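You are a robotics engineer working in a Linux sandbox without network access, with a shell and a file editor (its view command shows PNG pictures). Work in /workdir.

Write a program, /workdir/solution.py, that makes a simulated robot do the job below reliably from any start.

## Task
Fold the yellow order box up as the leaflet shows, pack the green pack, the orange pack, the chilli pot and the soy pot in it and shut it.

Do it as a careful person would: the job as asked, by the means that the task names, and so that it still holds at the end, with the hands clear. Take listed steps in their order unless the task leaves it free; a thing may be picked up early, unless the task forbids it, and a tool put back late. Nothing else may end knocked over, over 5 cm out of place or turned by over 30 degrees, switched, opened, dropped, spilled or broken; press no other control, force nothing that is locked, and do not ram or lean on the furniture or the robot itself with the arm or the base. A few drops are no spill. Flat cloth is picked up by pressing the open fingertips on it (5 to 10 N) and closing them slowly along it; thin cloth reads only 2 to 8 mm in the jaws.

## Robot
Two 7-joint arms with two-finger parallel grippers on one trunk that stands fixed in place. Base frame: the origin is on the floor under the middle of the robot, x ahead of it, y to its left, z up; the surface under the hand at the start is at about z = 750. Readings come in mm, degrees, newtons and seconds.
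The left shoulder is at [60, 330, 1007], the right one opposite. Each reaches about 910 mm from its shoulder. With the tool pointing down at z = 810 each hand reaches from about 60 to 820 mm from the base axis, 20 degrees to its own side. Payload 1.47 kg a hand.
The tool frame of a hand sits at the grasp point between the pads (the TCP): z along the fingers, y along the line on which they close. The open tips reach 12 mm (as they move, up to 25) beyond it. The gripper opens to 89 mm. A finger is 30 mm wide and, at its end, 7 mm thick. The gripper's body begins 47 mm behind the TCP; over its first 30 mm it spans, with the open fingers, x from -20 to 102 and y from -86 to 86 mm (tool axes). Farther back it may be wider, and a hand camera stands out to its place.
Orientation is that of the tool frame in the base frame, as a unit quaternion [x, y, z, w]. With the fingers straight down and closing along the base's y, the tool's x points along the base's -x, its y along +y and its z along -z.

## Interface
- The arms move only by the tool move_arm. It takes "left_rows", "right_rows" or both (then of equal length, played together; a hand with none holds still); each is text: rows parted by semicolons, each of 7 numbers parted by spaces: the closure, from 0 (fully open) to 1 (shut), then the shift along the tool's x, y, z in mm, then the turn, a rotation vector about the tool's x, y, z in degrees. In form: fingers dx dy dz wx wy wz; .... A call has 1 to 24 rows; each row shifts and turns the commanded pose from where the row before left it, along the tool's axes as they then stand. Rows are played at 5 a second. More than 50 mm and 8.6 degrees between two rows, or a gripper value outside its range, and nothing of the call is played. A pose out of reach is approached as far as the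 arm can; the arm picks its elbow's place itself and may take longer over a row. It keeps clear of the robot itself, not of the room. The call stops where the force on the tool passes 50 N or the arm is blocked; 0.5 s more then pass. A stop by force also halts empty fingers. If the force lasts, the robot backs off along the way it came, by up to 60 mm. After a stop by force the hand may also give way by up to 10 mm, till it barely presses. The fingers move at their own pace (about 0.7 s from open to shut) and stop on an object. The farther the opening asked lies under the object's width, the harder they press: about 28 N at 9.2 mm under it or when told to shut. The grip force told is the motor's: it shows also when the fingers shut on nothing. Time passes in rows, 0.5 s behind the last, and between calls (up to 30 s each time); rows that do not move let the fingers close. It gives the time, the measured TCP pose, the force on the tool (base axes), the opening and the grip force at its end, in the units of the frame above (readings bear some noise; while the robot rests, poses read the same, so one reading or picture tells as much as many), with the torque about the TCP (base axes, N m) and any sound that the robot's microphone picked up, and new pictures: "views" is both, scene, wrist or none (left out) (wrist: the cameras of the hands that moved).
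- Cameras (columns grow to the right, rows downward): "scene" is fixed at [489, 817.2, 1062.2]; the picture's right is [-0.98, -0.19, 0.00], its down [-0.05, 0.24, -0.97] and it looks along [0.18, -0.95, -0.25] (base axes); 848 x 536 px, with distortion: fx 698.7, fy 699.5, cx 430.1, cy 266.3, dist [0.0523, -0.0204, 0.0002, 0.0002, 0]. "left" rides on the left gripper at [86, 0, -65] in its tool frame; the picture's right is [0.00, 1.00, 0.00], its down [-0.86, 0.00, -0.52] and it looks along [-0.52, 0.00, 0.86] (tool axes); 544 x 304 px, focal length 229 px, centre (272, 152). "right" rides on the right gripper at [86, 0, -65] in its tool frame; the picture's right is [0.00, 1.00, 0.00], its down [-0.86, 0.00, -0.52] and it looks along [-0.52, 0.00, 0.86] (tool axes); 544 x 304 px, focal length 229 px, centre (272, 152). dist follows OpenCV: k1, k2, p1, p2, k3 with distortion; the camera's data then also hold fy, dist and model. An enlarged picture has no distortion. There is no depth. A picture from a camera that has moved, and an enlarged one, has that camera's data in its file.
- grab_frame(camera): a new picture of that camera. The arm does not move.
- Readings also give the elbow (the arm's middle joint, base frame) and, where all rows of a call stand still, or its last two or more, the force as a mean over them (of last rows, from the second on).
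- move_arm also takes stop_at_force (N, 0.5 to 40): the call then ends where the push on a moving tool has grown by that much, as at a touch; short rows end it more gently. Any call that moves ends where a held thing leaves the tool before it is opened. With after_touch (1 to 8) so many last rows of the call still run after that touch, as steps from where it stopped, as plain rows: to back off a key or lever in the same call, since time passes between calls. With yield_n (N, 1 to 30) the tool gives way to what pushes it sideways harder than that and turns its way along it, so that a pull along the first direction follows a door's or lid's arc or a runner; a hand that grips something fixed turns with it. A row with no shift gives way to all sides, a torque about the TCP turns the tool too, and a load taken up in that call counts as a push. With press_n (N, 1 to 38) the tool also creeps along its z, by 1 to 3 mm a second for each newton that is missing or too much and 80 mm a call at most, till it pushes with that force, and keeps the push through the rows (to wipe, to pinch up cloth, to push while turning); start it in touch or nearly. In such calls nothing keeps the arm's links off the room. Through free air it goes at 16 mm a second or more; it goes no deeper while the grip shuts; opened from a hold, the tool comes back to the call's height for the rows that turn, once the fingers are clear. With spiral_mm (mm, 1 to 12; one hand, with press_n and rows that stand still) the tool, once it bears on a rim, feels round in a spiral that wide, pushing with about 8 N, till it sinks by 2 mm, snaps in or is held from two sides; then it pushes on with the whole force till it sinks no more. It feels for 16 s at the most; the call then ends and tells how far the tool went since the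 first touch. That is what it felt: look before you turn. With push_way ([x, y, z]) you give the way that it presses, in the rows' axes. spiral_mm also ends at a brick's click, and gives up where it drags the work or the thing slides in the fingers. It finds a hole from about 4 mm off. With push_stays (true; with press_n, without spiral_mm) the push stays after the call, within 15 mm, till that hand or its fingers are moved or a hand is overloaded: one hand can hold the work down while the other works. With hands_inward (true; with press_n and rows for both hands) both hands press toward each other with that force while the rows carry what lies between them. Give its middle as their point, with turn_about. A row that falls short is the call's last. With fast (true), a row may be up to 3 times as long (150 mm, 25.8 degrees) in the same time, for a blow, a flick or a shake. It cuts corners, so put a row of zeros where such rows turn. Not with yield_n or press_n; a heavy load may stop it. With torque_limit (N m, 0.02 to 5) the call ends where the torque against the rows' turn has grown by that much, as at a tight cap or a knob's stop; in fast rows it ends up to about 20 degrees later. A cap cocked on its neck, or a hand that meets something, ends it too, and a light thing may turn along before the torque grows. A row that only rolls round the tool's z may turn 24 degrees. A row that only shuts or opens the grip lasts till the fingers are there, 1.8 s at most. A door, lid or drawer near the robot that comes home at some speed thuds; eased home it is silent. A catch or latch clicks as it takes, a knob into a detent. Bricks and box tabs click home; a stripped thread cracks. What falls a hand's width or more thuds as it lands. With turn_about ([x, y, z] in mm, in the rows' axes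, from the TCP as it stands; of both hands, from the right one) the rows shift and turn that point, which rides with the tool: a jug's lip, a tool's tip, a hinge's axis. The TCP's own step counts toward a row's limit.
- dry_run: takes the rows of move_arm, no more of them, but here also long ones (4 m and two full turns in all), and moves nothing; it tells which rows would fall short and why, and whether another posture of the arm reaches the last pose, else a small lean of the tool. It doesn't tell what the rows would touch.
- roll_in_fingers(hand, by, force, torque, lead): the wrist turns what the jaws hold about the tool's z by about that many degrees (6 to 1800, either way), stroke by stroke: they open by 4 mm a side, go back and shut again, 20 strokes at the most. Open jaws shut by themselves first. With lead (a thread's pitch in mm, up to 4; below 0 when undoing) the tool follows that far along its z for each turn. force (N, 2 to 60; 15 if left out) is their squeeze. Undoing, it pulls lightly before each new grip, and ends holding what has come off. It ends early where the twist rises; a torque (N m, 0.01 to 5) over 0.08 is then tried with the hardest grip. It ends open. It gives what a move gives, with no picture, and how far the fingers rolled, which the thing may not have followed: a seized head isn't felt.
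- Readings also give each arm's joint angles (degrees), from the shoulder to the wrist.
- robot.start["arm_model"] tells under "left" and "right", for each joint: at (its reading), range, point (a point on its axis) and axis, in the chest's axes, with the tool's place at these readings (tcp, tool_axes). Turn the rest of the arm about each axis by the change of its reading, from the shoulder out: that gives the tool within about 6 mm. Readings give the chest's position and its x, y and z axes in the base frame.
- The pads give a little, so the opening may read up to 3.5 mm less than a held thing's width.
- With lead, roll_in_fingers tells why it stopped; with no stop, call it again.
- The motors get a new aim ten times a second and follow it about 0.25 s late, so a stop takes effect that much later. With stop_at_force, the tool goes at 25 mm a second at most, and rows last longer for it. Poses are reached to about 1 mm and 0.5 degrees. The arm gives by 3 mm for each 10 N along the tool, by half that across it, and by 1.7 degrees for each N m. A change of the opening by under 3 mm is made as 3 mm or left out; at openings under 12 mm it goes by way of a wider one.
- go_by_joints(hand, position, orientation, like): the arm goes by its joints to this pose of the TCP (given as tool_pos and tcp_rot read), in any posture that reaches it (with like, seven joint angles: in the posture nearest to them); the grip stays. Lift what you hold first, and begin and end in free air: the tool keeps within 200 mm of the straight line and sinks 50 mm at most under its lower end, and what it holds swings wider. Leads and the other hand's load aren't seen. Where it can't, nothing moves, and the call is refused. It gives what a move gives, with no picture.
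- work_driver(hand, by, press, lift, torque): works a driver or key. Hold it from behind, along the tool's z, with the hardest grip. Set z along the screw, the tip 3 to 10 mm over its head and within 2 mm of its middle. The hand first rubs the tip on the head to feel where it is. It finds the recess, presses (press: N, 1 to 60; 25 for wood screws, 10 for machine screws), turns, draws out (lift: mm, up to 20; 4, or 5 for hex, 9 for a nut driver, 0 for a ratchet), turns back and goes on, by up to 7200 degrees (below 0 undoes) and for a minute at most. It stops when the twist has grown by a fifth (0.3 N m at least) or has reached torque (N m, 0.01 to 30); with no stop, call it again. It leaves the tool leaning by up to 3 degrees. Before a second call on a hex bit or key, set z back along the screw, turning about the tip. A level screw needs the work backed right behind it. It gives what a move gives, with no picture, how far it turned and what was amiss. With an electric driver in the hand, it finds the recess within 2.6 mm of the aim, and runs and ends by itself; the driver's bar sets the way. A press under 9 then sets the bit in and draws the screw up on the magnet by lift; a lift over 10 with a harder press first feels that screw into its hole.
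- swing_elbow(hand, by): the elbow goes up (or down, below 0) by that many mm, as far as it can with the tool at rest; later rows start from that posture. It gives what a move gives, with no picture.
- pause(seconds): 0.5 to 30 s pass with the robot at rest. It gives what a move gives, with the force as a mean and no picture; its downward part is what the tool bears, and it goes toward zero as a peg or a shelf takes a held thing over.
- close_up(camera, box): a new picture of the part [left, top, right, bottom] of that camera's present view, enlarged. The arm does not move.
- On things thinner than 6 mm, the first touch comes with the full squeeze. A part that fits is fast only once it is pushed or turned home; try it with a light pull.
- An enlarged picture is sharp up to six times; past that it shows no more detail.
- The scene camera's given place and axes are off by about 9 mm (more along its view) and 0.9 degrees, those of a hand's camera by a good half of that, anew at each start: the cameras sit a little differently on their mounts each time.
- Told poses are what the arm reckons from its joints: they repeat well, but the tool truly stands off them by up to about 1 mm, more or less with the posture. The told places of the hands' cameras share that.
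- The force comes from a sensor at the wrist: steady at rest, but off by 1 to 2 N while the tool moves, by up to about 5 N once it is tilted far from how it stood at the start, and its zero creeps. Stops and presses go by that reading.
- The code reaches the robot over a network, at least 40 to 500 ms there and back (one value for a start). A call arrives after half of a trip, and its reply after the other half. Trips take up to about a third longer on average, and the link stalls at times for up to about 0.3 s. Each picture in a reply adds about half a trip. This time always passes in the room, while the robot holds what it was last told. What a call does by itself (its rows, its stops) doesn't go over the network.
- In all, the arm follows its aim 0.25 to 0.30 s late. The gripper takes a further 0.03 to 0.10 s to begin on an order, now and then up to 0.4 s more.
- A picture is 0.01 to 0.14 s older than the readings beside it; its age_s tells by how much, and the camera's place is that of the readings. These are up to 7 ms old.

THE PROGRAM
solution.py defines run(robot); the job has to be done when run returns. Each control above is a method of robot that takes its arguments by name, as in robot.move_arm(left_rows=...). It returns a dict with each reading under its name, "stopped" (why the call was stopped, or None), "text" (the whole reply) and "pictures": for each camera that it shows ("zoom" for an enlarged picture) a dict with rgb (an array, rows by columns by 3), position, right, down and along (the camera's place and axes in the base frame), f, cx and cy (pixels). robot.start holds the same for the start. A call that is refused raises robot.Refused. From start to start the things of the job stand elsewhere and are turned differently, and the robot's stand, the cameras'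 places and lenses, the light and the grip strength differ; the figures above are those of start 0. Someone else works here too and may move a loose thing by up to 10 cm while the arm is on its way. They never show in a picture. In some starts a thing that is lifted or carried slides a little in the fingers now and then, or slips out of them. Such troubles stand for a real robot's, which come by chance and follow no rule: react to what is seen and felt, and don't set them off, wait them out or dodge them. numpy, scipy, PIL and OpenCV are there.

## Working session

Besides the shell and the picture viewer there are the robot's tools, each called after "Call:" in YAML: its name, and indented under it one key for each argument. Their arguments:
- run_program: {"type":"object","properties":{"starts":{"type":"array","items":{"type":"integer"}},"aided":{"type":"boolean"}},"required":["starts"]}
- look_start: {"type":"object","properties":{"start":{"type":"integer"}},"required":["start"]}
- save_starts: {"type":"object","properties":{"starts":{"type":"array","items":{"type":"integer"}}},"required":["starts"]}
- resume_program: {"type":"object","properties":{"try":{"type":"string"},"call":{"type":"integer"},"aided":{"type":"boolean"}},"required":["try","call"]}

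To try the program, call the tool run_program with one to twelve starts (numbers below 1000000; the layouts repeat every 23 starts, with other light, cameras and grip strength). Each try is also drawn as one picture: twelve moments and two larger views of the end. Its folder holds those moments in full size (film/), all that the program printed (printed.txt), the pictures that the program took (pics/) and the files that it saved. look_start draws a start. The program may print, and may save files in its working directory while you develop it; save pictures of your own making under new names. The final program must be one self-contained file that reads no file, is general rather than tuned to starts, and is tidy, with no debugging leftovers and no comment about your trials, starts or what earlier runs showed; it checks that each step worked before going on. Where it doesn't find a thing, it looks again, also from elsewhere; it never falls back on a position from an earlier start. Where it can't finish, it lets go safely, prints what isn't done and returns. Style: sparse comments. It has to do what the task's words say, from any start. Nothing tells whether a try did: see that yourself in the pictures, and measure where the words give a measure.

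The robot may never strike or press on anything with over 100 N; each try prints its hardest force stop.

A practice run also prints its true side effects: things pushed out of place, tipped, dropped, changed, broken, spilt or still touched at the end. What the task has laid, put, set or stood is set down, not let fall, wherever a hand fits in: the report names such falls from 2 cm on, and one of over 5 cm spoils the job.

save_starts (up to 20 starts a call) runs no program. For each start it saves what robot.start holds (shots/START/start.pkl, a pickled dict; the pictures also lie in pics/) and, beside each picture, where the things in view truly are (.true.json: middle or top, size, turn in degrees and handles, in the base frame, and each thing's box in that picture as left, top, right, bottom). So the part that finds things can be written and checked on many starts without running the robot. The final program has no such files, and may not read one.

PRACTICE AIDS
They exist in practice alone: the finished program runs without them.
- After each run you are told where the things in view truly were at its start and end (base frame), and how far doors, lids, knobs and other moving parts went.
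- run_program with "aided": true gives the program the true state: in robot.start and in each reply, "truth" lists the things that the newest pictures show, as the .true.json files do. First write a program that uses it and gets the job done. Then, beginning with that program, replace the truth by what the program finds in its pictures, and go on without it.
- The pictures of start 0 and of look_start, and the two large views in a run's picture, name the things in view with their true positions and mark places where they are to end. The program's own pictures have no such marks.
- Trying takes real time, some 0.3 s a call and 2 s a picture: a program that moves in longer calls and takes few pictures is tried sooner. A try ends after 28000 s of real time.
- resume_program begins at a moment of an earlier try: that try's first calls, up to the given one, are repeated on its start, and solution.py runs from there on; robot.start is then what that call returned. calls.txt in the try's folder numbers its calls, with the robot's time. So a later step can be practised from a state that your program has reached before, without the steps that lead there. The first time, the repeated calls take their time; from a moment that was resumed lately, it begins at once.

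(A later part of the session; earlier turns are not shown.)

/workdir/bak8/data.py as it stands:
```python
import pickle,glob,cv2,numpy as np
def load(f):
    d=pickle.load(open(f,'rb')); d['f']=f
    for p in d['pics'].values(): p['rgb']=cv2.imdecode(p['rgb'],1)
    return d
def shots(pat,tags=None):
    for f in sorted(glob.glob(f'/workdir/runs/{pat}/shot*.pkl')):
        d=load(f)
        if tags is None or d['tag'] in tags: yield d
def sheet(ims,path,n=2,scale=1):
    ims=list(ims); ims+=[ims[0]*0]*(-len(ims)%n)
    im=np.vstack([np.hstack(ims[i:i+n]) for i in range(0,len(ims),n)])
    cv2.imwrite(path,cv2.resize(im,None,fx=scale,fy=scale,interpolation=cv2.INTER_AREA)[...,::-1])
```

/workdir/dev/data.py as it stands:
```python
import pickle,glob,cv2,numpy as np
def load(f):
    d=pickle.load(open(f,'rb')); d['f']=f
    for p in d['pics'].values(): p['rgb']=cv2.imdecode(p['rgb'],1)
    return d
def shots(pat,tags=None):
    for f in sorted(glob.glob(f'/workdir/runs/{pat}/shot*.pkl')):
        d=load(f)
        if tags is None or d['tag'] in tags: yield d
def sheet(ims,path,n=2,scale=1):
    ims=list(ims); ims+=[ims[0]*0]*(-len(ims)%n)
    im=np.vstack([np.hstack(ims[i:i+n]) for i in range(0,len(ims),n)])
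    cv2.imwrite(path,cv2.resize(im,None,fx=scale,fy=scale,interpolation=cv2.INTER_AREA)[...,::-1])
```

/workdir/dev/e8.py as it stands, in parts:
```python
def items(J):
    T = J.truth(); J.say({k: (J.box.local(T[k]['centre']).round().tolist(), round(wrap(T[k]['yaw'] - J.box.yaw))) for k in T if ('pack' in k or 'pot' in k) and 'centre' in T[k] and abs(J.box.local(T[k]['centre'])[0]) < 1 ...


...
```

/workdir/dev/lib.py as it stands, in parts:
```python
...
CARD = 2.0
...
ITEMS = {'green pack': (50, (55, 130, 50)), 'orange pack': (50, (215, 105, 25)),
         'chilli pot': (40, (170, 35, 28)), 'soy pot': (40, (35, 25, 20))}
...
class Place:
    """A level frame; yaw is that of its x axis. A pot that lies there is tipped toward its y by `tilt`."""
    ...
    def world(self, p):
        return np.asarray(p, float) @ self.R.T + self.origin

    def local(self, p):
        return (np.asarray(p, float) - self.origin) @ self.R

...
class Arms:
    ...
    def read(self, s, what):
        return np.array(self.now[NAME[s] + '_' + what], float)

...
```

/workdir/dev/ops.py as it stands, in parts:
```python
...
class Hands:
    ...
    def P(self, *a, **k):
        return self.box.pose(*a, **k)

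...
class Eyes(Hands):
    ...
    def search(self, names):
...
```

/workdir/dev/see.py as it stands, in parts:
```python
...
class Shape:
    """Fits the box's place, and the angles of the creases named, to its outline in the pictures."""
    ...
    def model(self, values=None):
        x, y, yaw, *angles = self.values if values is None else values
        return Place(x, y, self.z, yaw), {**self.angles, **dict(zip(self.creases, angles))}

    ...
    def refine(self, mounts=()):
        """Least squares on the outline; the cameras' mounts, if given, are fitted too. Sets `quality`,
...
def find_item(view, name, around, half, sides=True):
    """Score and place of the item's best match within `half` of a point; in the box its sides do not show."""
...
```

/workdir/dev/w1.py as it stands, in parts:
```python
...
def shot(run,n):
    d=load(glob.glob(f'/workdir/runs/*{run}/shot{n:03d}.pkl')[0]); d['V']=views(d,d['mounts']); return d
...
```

```bash
cd /workdir && for r in 46 53; do sed -n '/^## packing/,$p' runs/051_start$r/log.txt | sed 's/| J.*//; s/  */ /g' | awk '/soy/{f=1} f' | head -24 | cut -c1-150; echo; done; grep -h -B3 -A1 'carried False' runs/051*/log.txt | sed 's/| J.*//; s/  */ /g' | cut -c1-150
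```

```text
398 spot soy pot 0.67 at [ 668. -332.] e [-2. 0.] tilt 0/0 z 749/764 yaw 0 
403 gripped 37.8 7.5: | box [-1 -1 1] -1 
STOP 405 stopped in row 6 (right hand): the held thing left the tool; the comma
406 carried False: | box [-1 -1 1] -1 rF[ 0 2 -1] 
413 SURVEY q 0.90 at [488. -14.] -89 : | box [-1 -1 1] -1 
413 spot soy pot 0.58 at [419. 44.] e [-188. 173.] tilt 79/180 z 751/765 yaw 93 F
415 spot soy pot 0.69 at [ 400. -213.] e [-207. -84.] tilt 180/180 z 749/765 yaw 7 F
417 spot soy pot 0.82 at [ 400. -179.] e [-207. -50.] tilt 79/180 z 749/765 yaw 327 F
420 spot soy pot 0.27 at [ 400. -108.] e [-207. 21.] tilt 79/180 z 749/765 yaw 147 F
422 spot soy pot 0.25 at [ 404. -209.] e [-203. -80.] tilt 79/180 z 749/765 yaw 273 F
427 spot soy pot 0.61 at [ 597. -146.] e [-10. -17.] tilt 79/180 z 749/765 yaw 200 F
433 spot soy pot 0.85 at [ 616. -127.] e [9. 2.] tilt 79/180 z 749/765 yaw 313 F
436 spot soy pot 1.10 at [ 603. -130.] e [-4. -1.] tilt 79/180 z 749/765 yaw 127 F
441 gripped 35.1 1.2: | box [-1 -1 1] -1 
443 gripped 34.3 10.3: | box [-1 -1 1] -1 
446 carried True: | box [ -1 -15 1] -9 rF[0 4 0] 
453 SURVEY q 0.94 at [474. -14.] -98 : | box [-1 -1 1] -0 
456 spot soy pot 0.98 at [ 474. -279.] e [-0. -5.] tilt 79/79 z 749/767 yaw 187 F
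459 spot soy pot 0.80 at [ 400. -294.] e [-74. -20.] tilt 79/79 z 749/767 yaw 320 F
462 spot soy pot 1.07 at [ 474. -279.] e [ 0. -5.] tilt 79/79 z 749/767 yaw 187 F
465 spot soy pot 0.79 at [ 400. -294.] e [-74. -20.] tilt 79/79 z 749/767 yaw 320 F
468 spot soy pot 1.08 at [ 475. -279.] e [ 1. -5.] tilt 79/79 z 749/767 yaw 193 F
471 spot soy pot 0.77 at [ 401. -283.] e [-73. -9.] tilt 79/79 z 749/767 yaw 320 F
472 INTERRUPTED the soy pot could not be gripped: | box [-1 -1 1] -0 rF[0 1 1] 

391 spot soy pot 0.65 at [ 498. -286.] e [-2. 0.] tilt 0/0 z 749/764 yaw 0 
396 gripped 38.5 9.9: | box [ 0 -1 1] -0 
STOP 397 stopped in row 21 (right hand): the held thing left the tool; the comm
398 carried False: | box [ 0 -1 1] -0 
403 SURVEY q 0.88 at [485. 56.] -90 : | box [ 0 -1 1] 0 
403 spot soy pot 0.54 at [509. 122.] e [-10. 301.] tilt 79/180 z 780/765 yaw 93 F
405 spot soy pot 0.65 at [ 520. -178.] e [1. 1.] tilt 79/180 z 749/765 yaw 93 F
407 spot soy pot 1.04 at [ 516. -177.] e [-3. 2.] tilt 79/180 z 749/765 yaw 87 F
412 gripped 35.2 1.0: | box [ 0 -1 1] 0 
414 gripped 34.0 9.1: | box [ 0 -1 1] 0 
416 carried True: | box [ 0 -1 1] 0 
423 SURVEY q 0.89 at [485. 56.] -90 : | box [ 0 -1 1] -0 
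426 spot soy pot 0.98 at [ 465. -208.] e [-0. -5.] tilt 79/79 z 749/767 yaw 187 F
429 spot soy pot 0.72 at [ 469. -198.] e [4. 5.] tilt 79/79 z 749/767 yaw 333 F
432 spot soy pot 1.06 at [ 465. -209.] e [ 0. -6.] tilt 79/79 z 749/767 yaw 193 F
435 spot soy pot 0.72 at [ 468. -197.] e [3. 6.] tilt 79/79 z 749/767 yaw 340 F
438 spot soy pot 1.07 at [ 464. -208.] e [-1. -5.] tilt 79/79 z 749/767 yaw 187 F
441 spot soy pot 0.70 at [ 469. -198.] e [4. 5.] tilt 79/79 z 749/767 yaw 327 F
442 INTERRUPTED the soy pot could not be gripped: | box [ 0 -1 1] -0 
446 SURVEY q 0.91 at [485. 56.] -90 : | box [ 0 -1 1] -0 
449 spot soy pot 1.00 at [ 465. -208.] e [-0. -5.] tilt 79/79 z 749/767 yaw 187 F
452 spot soy pot 0.71 at [ 469. -198.] e [4. 5.] tilt 79/79 z 749/767 yaw 327 F
455 spot soy pot 1.01 at [ 465. -208.] e [-0. -5.] tilt 79/79 z 749/767 yaw 187 F
458 spot soy pot 0.71 at [ 469. -198.] e [4. 5.] tilt 79/79 z 749/767 yaw 327 F

398 spot soy pot 0.67 at [ 668. -332.] e [-2. 0.] tilt 0/0 z 749/764 yaw 0 
403 gripped 37.8 7.5: | box [-1 -1 1] -1 
STOP 405 stopped in row 6 (right hand): the held thing left the tool; the comma
406 carried False: | box [-1 -1 1] -1 rF[ 0 2 -1] 
413 SURVEY q 0.90 at [488. -14.] -89 : | box [-1 -1 1] -1 
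--
309 spot green pack 0.73 at [374. 420.] e [-1. -2.] 0 tilt 0/0 z 749/764 yaw 287 
314 gripped 50.0 18.6: | box [ 0 -2 1] -0 
STOP 316 stopped in row 15 (left hand): the held thing left the tool; the comma
317 carried False: | box [ 0 -2 1] -0 
322 SURVEY q 0.88 at [483. 59.] -89 : | box [-1 -2 1] -0 
--
391 spot soy pot 0.65 at [ 498. -286.] e [-2. 0.] tilt 0/0 z 749/764 yaw 0 
396 gripped 38.5 9.9: | box [ 0 -1 1] -0 
STOP 397 stopped in row 21 (right hand): the held thing left the tool; the comm
398 carried False: | box [ 0 -1 1] -0 
403 SURVEY q 0.88 at [485. 56.] -90 : | box [ 0 -1 1] 0 
--
309 spot green pack 0.82 at [477. 354.] e [-2. 1.] 0 tilt 0/0 z 750/764 yaw 245 
314 gripped 49.9 18.4: | box [ 0 -2 0] -0 lF[-1 1 0] 
STOP 315 stopped in row 14 (left hand): the held thing left the tool; the comma
316 carried False: | box [ 0 -2 0] -0 
321 SURVEY q 0.88 at [475. -17.] -90 : | box [ 0 -2 0] -0 
```

```bash
cd /workdir && cat > dev/g1.py <<'E'
import sys,glob,pickle,re,numpy as np
exec(open('/workdir/dev/lib.py').read())
for d in sorted(glob.glob('/workdir/runs/%s*'%sys.argv[1])):
    L=open(d+'/log.txt').read().split('## packing')[-1].split('## folding')[0]
    ns=[int(m) for m in re.findall(r'^(\d+) SURVEY',L,re.M)][-4:]
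    out=[]
    for n in ns:
        fs=[f for f in sorted(glob.glob(d+'/shot*.pkl')) if int(f[-7:-4])<=n]
        T=pickle.load(open(fs[-1],'rb'))['T']; b=T['yellow order box']; B=Place(*b['centre'],b['yaw'])
        out.append('%d:'%n+' '.join('%d,%d'%tuple(np.round(B.local(T[k]['centre'])[:2])) for k in ITEMS if abs(B.local(T[k]['centre'])[0])<100))
    print(d[-2:],' | '.join(out))
E
python3 dev/g1.py 051; python3 - <<'E'
import pickle,glob
f=sorted(glob.glob('/workdir/runs/051_start47/shot*.pkl'))
print([x[-7:-4] for x in f][-14:])
T=pickle.load(open(f[-5],'rb'))['T']
for k in ('green pack','orange pack','chilli pot','soy pot'): print({a:b for a,b in T[k].items() if a!='box'})
E
```

```text
46 570:-62,7 62,4 1,31 | 593:-62,7 62,4 1,31 | 616:-62,7 62,4 1,31 | 639:-62,7 62,4 1,31
47 381:-64,4 62,3 0,29 0,-17 | 393:-58,6 52,3 0,29 0,-17 | 405:-55,7 35,5 -11,29 -9,-17 | 417:-60,8 30,6 -15,30 -14,-17
48 313:-42,5 42,1 | 346:-62,5 62,1 1,31 | 366:-62,5 62,1 1,31 0,-18 | 378:-52,8 45,1 -2,31 0,-18
49 376:-43,3 41,5 | 409:-62,2 62,6 -2,28 | 429:-62,2 62,6 -2,28 0,-15 | 441:-49,4 45,7 -2,28 0,-15
50 397:-62,7 63,6 0,31 | 417:-62,7 63,6 0,31 0,-17 | 429:-56,10 51,6 0,31 0,-17 | 441:-50,11 40,8 -5,31 -5,-16
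51 335:-44,6 43,4 | 366:-62,6 61,5 0,28 | 386:-62,6 61,5 0,28 0,-17 | 398:-50,7 45,6 0,28 -1,-17
52 364:-62,7 62,5 0,31 | 384:-62,7 62,5 0,31 0,-18 | 396:-56,8 47,6 0,31 0,-18 | 408:-51,7 39,6 -7,31 -4,-19
53 542:-62,2 63,6 -1,29 | 567:-62,2 63,6 -1,29 | 590:-62,2 63,6 -1,29 | 615:-62,2 63,6 -1,29
58 361:-62,3 62,7 0,28 | 381:-63,3 62,7 0,28 -1,-18 | 391:-49,5 50,10 -1,29 -1,-17 | 403:-45,6 47,10 -1,29 -1,-17
60 303:-42,4 43,7 | 336:-61,4 62,7 -1,29 | 356:-61,4 62,7 -1,29 1,-18 | 368:-48,6 45,8 -1,29 0,-18
61 371:-62,5 62,7 1,29 | 391:-62,5 62,7 1,29 -1,-16 | 403:-54,6 53,8 1,29 -1,-16 | 415:-48,6 42,9 -3,29 -3,-16
66 392:-61,3 64,4 2,28 | 412:-63,3 64,4 2,28 0,-18 | 424:-54,4 54,4 2,28 0,-18 | 436:-42,5 47,6 3,28 2,-19
['317', '332', '341', '343', '363', '366', '381', '393', '405', '417', '448', '466', '486', '504']
{'name': 'green pack', 'centre': [488.0, 45.0, 766.0], 'size': [50.0, 84.0, 29.0], 'yaw': 95.0, 'tilt': 0, 'foot_top_z': [752.0, 781.0]}
{'name': 'orange pack', 'centre': [492.0, -45.0, 766.0], 'size': [50.0, 84.0, 29.0], 'yaw': 95.0, 'tilt': 0, 'foot_top_z': [752.0, 781.0]}
{'name': 'chilli pot', 'centre': [513.0, 2.0, 766.0], 'size': [40.0, 40.0, 29.0], 'yaw': 139.0, 'tilt': 0, 'foot_top_z': [752.0, 781.0]}
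{'name': 'soy pot', 'centre': [466.0, -2.0, 766.0], 'size': [40.0, 40.0, 29.0], 'yaw': 32.0, 'tilt': 0, 'foot_top_z': [752.0, 781.0]}
```

```bash
cd /workdir/dev && cat w1.py w12.py && python3 - <<'E'
import pickle,cv2,numpy as np
ims=[]
for r,ns in (('46',(456,459,415,417)),('53',(426,429,405,407))):
    for n in ns:
        d=pickle.load(open(f'/workdir/runs/051_start{r}/shot{n}.pkl','rb'))
        p=list(d['pics'].values())[0]; im=cv2.imdecode(p['rgb'],1)[...,::-1].copy(); cv2.putText(im,f'{r}:{n}',(5,20),0,.6,(0,0,255),2); ims.append(im)
        print(r,n,{k:v for k,v in d['T']['soy pot'].items() if k not in('box','name','size')}, np.round(d['now']['right_tool_pos']))
cv2.imwrite('/workdir/tmp/a.png',np.vstack([np.hstack(ims[i:i+2]) for i in range(0,8,2)]))
E
```

```text
from v1 import *
def shot(run,n):
    d=load(glob.glob(f'/workdir/runs/*{run}/shot{n:03d}.pkl')[0]); d['V']=views(d,d['mounts']); return d
if __name__=='__main__':
    ims=[]
    for a in sys.argv[1:]:
        r,n=a.split(':'); ims+=[draw(v) for v in shot(r,int(n))['V']]
    sheet(ims,'/workdir/tmp/a.png',min(3,len(ims)))
from w1 import *
import re,os
from multiprocessing import Pool
def one(r):
    L=open(r+'/log.txt').read(); run=r.split('/')[-1]; out=[]; edge=float(re.search(r'edge \[ *([\d.]+)',L)[1])+5
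    S=[int(m) for m in re.findall(r'^(\d+) SURVEY',L[L.index('## packing'):],re.M)]
    if len(S)<4: return run
    for name in ('chilli pot','soy pot'):
        for k in (S[1],S[3]):
            d=shot(run,k); z=d['box'][2]; c=np.array(d['T'][name]['centre']); inside=np.linalg.norm(c[:2]-d['box'][:2])<90
            sc,p=find_fallen_pot(d['V'],name,[[*d['box'][:2],z+l] for l in (2,31)],90,0)
            out.append('%s%s%.2f'%(name[0],'+' if inside else '-',sc)+('!' if inside and (np.linalg.norm(p.origin[:2]-c[:2])>5 or p.tilt or p.origin[2]>z+10) else ''))
        if name[0]=='s':
            d=shot(run,S[3]); out.append('N%.2f'%max(find_fallen_pot(d['V'],name,[[485,y,750]],200,edge)[0] for y in (-340,340)))
        for k in (23,):
            f=sorted(glob.glob(r+'/shot*.pkl'))[2 if k==23 else 3]; d=load(f); d['V']=views(d,d['mounts']); c=np.array(d['T'][name]['centre'])
            sc,p=find_fallen_pot(d['V'],name,[[485,-270*np.sign(c[1]),750]],300,edge) if k==31 else find_fallen_pot(d['V'],name,[[485,270*np.sign(c[1]),750]],300,edge)
            e=np.linalg.norm(p.origin[:2]-c[:2])
            out.append('T%s%.2f'%('+' if e<15 else '-',sc)+('!' if e<15 and p.tilt else '')+(('@'+min((np.linalg.norm(p.origin[:2]-d['T'][n]['centre'][:2]),n[0]) for n in ITEMS)[1] if min(np.linalg.norm(p.origin[:2]-d['T'][n]['centre'][:2]) for n in ITEMS)<60 else '@%d,%d'%tuple(p.origin[:2])) if e>15 and sc>.4 else ''))
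    return run[-7:]+' '+' '.join(out)
with Pool(2) as P: print('\n'.join(P.map(one,[r for run in sys.argv[1:] for r in sorted(glob.glob(f'/workdir/runs/{run}'))])))
46 456 {'centre': [474.0, -274.0, 767.0], 'yaw': -10.0, 'tilt': 79, 'foot_top_z': [738.0, 797.0]} [ 479. -290.  842.]
46 459 {'centre': [474.0, -274.0, 767.0], 'yaw': -10.0, 'tilt': 79, 'foot_top_z': [738.0, 797.0]} [ 474. -284.  842.]
46 415 {'centre': [607.0, -129.0, 765.0], 'yaw': -172.0, 'tilt': 180, 'foot_top_z': [750.0, 779.0]} [ 480. -237.  842.]
46 417 {'centre': [607.0, -129.0, 765.0], 'yaw': -172.0, 'tilt': 180, 'foot_top_z': [750.0, 779.0]} [ 406. -216.  841.]
53 426 {'centre': [465.0, -203.0, 767.0], 'yaw': -41.0, 'tilt': 79, 'foot_top_z': [742.0, 793.0]} [ 470. -218.  841.]
53 429 {'centre': [465.0, -203.0, 767.0], 'yaw': -41.0, 'tilt': 79, 'foot_top_z': [742.0, 793.0]} [ 465. -213.  841.]
53 405 {'centre': [519.0, -179.0, 765.0], 'yaw': 166.0, 'tilt': 180, 'foot_top_z': [750.0, 779.0]} [ 475. -168.  841.]
53 407 {'centre': [519.0, -179.0, 765.0], 'yaw': 166.0, 'tilt': 180, 'foot_top_z': [750.0, 779.0]} [ 525. -178.  842.]
```

View /workdir/tmp/a.png

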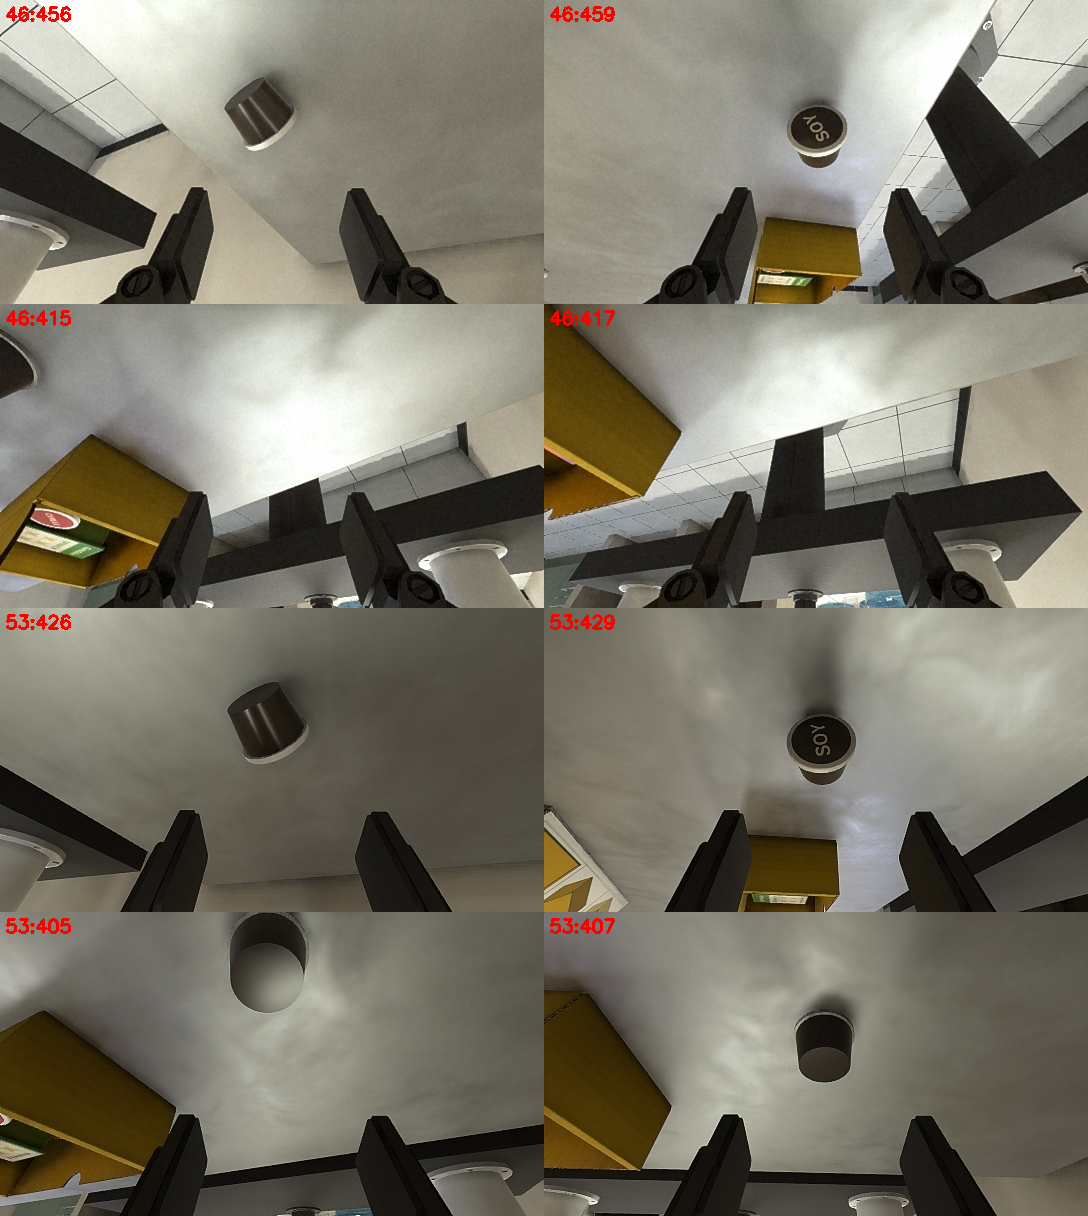

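```bash
cd /workdir/dev && cat v1.py | head -30; cat > g2.py <<'E'
from w1 import *
import re
from multiprocessing import Pool
def one(r):
    L=open(r+'/log.txt').read().split('## packing')[-1].split('## folding')[0]; run=r.split('/')[-1]; out=[]
    ns=[int(m) for m in re.findall(r'^(\d+) SURVEY',L,re.M)]
    if 'spot soy pot' not in L: return []
    for n in ns[-2:]:
        d=shot(run,n); T=d['T']; b=T['yellow order box']; B=Place(*b['centre'],b['yaw'])
        box=Shape(d['V'],Place(*d['box']),d['angles']).search().refine().model()[0]
        for name in ('green pack','orange pack'):
            t=B.local(T[name]['centre'])[0]; row=[np.sign(t)]
            for v in d['V']:
                sc,p=find_item(v,name,box.world([0,0,CARD]),90,False); row+=[sc,(box.local(p.origin)[0]-t)*np.sign(t)]
            out.append(row)
    return out
with Pool(2) as P: A=np.array(sum(P.map(one,sorted(glob.glob('/workdir/runs/051*'))),[]))
np.set_printoptions(suppress=True,precision=2,linewidth=200)
for s in (-1,1): print(A[A[:,0]==s][:,1:].T)
E
python3 g2.py
```

```text
import sys,time; sys.path.insert(0,'/workdir/dev')
from data import *
for f in ('lib','see'): exec(open(f'/workdir/dev/{f}.py').read())
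def hands(n):
    A=Arms.__new__(Arms); A.now=n; return {s:A.measured(s) for s in NAME}
def views(d,mounts,which=NAME): return [View(s,d['pics'][NAME[s]],hands(d['now']),mounts[s]) for s in which if NAME[s] in d['pics']]
def draw(v,model=None,k=1):
    im=np.clip(v.rgb,0,255).astype(np.uint8); im[v.hidden>0]=im[v.hidden>0]//2+np.uint8([0,0,90])
    im=cv2.resize(im,None,fx=k,fy=k,interpolation=cv2.INTER_CUBIC)
    if model:
        for c in panel_corners(*model): cv2.polylines(im,[np.int32(((v.project(c)+.5)*k-.5)*8)],True,(255,0,0),1,cv2.LINE_AA,3)
    return im
if __name__=='__main__':
  ims=[]
  for i in range(40):
    st=pickle.load(open(f'/workdir/shots/{i}/start.pkl','rb')); import json
    T={t['name']:t for g in glob.glob(f'/workdir/shots/{i}/pics/*.true.json') for t in (lambda x:x if isinstance(x,list) else x.get('things'))(json.load(open(g)))}['yellow order box']
    M={s:np.zeros(6) for s in NAME}; t0=time.time()
    V=views({'pics':st['pictures'],'now':st},M); b=find_blank(V,750); t1=time.time(); S=Shape(V,b,{}).search().refine(); c=S.model()[0]
    print(i,(b.origin[:2]-T['centre'][:2]).round(),round(wrap(b.yaw-T['yaw'])),(c.origin[:2]-T['centre'][:2]).round(),round(wrap(c.yaw-T['yaw']),1),'q %.2f n %d t %.1f %.1f'%(S.quality,len(S.left),t1-t0,time.time()-t1), end=' | ' if i%2==0 else '\n')
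    if i<4: ims+=[draw(v,S.model()) for v in V]
  sheet(ims,'/workdir/tmp/a.png',4,.8)
[[  0.42   0.42   0.62   0.47   0.42   0.73   0.49   0.77   0.64   0.73   0.37   0.77   0.66   0.75   0.21   0.21   0.79   0.78   0.4    0.78   0.7    0.78   0.74   0.8 ]
 [-19.76 -19.74  -3.64  -3.23  -2.19  -3.73  -3.81  -2.63  -4.65  -2.32 -18.76  -2.57  -4.22  -2.3  -10.14 -10.14  -3.29  -2.66 -19.62  -3.23  -5.17  -2.47  -5.68  -2.15]
 [  0.41   0.39   0.73   0.74   0.69   0.72   0.73   0.76   0.72   0.72   0.77   0.78   0.73   0.7    0.71   0.72   0.74   0.74   0.71   0.74   0.77   0.77   0.76   0.76]
 [  1.54  -6.06   1.74   1.73   2.06   2.63   2.12   2.2    1.99   2.65   1.63   1.64   1.75   1.68   1.13   1.13   1.7    2.66   2.62   2.61   1.56   2.87   2.14   2.77]]
[[  0.79   0.78   0.81   0.81   0.8    0.81   0.79   0.79   0.8    0.8    0.82   0.83   0.8    0.8    0.81   0.81   0.81   0.81   0.81   0.81   0.82   0.82   0.81   0.81]
 [  2.17   2.2    2.96   2.94   3.54   3.3    2.56   3.3    2.69   2.34   3.62   3.31   3.27   2.09   2.17   2.15   4.14   3.16   2.6    3.34   2.41   3.29   3.17   3.89]
 [  0.39   0.38   0.78   0.78   0.39   0.77   0.4    0.79   0.78   0.77   0.41   0.8    0.75   0.73   0.23   0.24   0.79   0.79   0.38   0.78   0.8    0.8    0.73   0.81]
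 [-17.58 -17.45  -0.9   -1.04 -18.96  -1.65 -16.57  -0.75  -3.3   -1.99 -16.27  -0.66  -0.71  -1.82 -26.13 -29.94  -0.83  -1.17 -17.42  -1.59  -2.72  -2.11  -2.16  -1.05]]
```

```bash
cd /workdir && grep -h ' felt ' runs/051*/log.txt | sed 's/:.*//' | awk '{$1="";print}' | head -12; grep -n 'draw\|INJECT' runs/04[789]*/log.txt runs/050*/log.txt | cut -c1-120; ./P 050 | sed -n 1,24p
```

```text
 felt [ 617.6 -114.6 751.4] [-0.4 0.2 0.2]
 felt [379.7 175.8 740.3] [-0.3 0. 0.5]
 felt [379.8 -75.7 740.2] [-0.7 -0.1 -0.1]
 felt [ 462.9 -103.7 752. ] [-0.1 0. 0.4]
 felt [280. 175. 741.7] [-0.9 -0.2 0.2]
 felt [280.1 -75.1 740.6] [-0.8 -0.2 -0.1]
 felt [578.2 14. 751.8] [-0.2 -0.2 0.8]
 felt [429.6 175.6 741.1] [-0.3 0. -0.4]
 felt [430. -74.5 741.5] [-0.6 -0.2 -0.2]
 felt [477.5 5.5 751.7] [-0.4 0. 0.8]
 felt [280. 174.3 741. ] [-0.8 -0.2 0. ]
 felt [280.1 -75.9 742.4] [-1. -0.4 -0.2]
runs/047_start20/log.txt:2:INJECT chilli pot ('tip',)
runs/047_start20/log.txt:7:INJECT chilli pot ('wrong',)
runs/047_start20/log.txt:13:INJECT chilli pot ('wrong',)
runs/047_start20/log.txt:34:INJECT soy pot ('tip',)
runs/047_start20/log.txt:39:INJECT soy pot ('drop', 60, 0, 40)
runs/048_start20/log.txt:2:INJECT chilli pot ('drop', 50, -15, 66)
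runs/048_start20/log.txt:35:INJECT soy pot ('tip',)
runs/048_start20/log.txt:40:INJECT soy pot ('drop', 60, 0, 40)
runs/049_start20/log.txt:2:INJECT chilli pot ('drop', 50, -15, 66)
runs/049_start20/log.txt:13:INJECT soy pot ('tip',)
runs/049_start20/log.txt:18:INJECT soy pot ('drop', 60, 0, 40)
runs/050_start20/log.txt:2:INJECT chilli pot ('drop', 50, -15, 66)
runs/050_start20/log.txt:37:INJECT soy pot ('tip',)
runs/050_start20/log.txt:42:INJECT soy pot ('drop', 60, 0, 40)
runs/050_start20/log.txt:56:INJECT soy pot ('drop', 0, -25, 60)
## packing
INJECT chilli ('drop', 50, -15, 66)
366 spot chilli 0.67 at [708. 264.] e [0. 1.] tilt 0/0 z 749/764 yaw 0 
371 gripped 38.6 5.7: 
374 carried True: 
387 spot chilli 1.21 at [477. 59.] e [-1. 7.] tilt 79/79 z 780/799 yaw 13 F
399 spot chilli 1.35 at [476. 51.] e [-1. 7.] tilt 79/79 z 780/798 yaw 13 F
411 spot chilli 1.28 at [475. 41.] e [-2. 4.] tilt 79/79 z 780/799 yaw 13 F
423 spot chilli 1.26 at [477. 39.] e [-0. 6.] tilt 79/78 z 780/798 yaw 13 F
431 gripped 35.5 0.0: 
433 gripped 29.2 0.4: 
435 gripped 28.9 4.8: 
437 carried True: 
446 spot chilli 1.06 at [468. 259.] e [3. 4.] tilt 79/79 z 749/767 yaw 313 F
449 spot chilli 1.04 at [460. 257.] e [-5. 2.] tilt 79/79 z 749/767 yaw 47 F
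452 spot chilli 1.06 at [461. 259.] e [-4. 4.] tilt 79/79 z 749/767 yaw 40 F
457 gripped 38.6 6.8: 
459 carried True: 
470 spot chilli 1.06 at [455. 257.] e [-4. 5.] tilt 79/79 z 749/767 yaw 53 F
473 spot chilli 0.99 at [462. 256.] e [3. 4.] tilt 79/79 z 749/767 yaw 320 F
476 spot chilli 0.88 at [463. 255.] e [4. 3.] tilt 79/79 z 749/767 yaw 320 F
481 gripped 38.6 6.1: 
483 carried True: 
493 spot chilli 0.70 at [461. 257.] e [ 0. -1.] tilt 0/0 z 749/764 yaw -7 F
```

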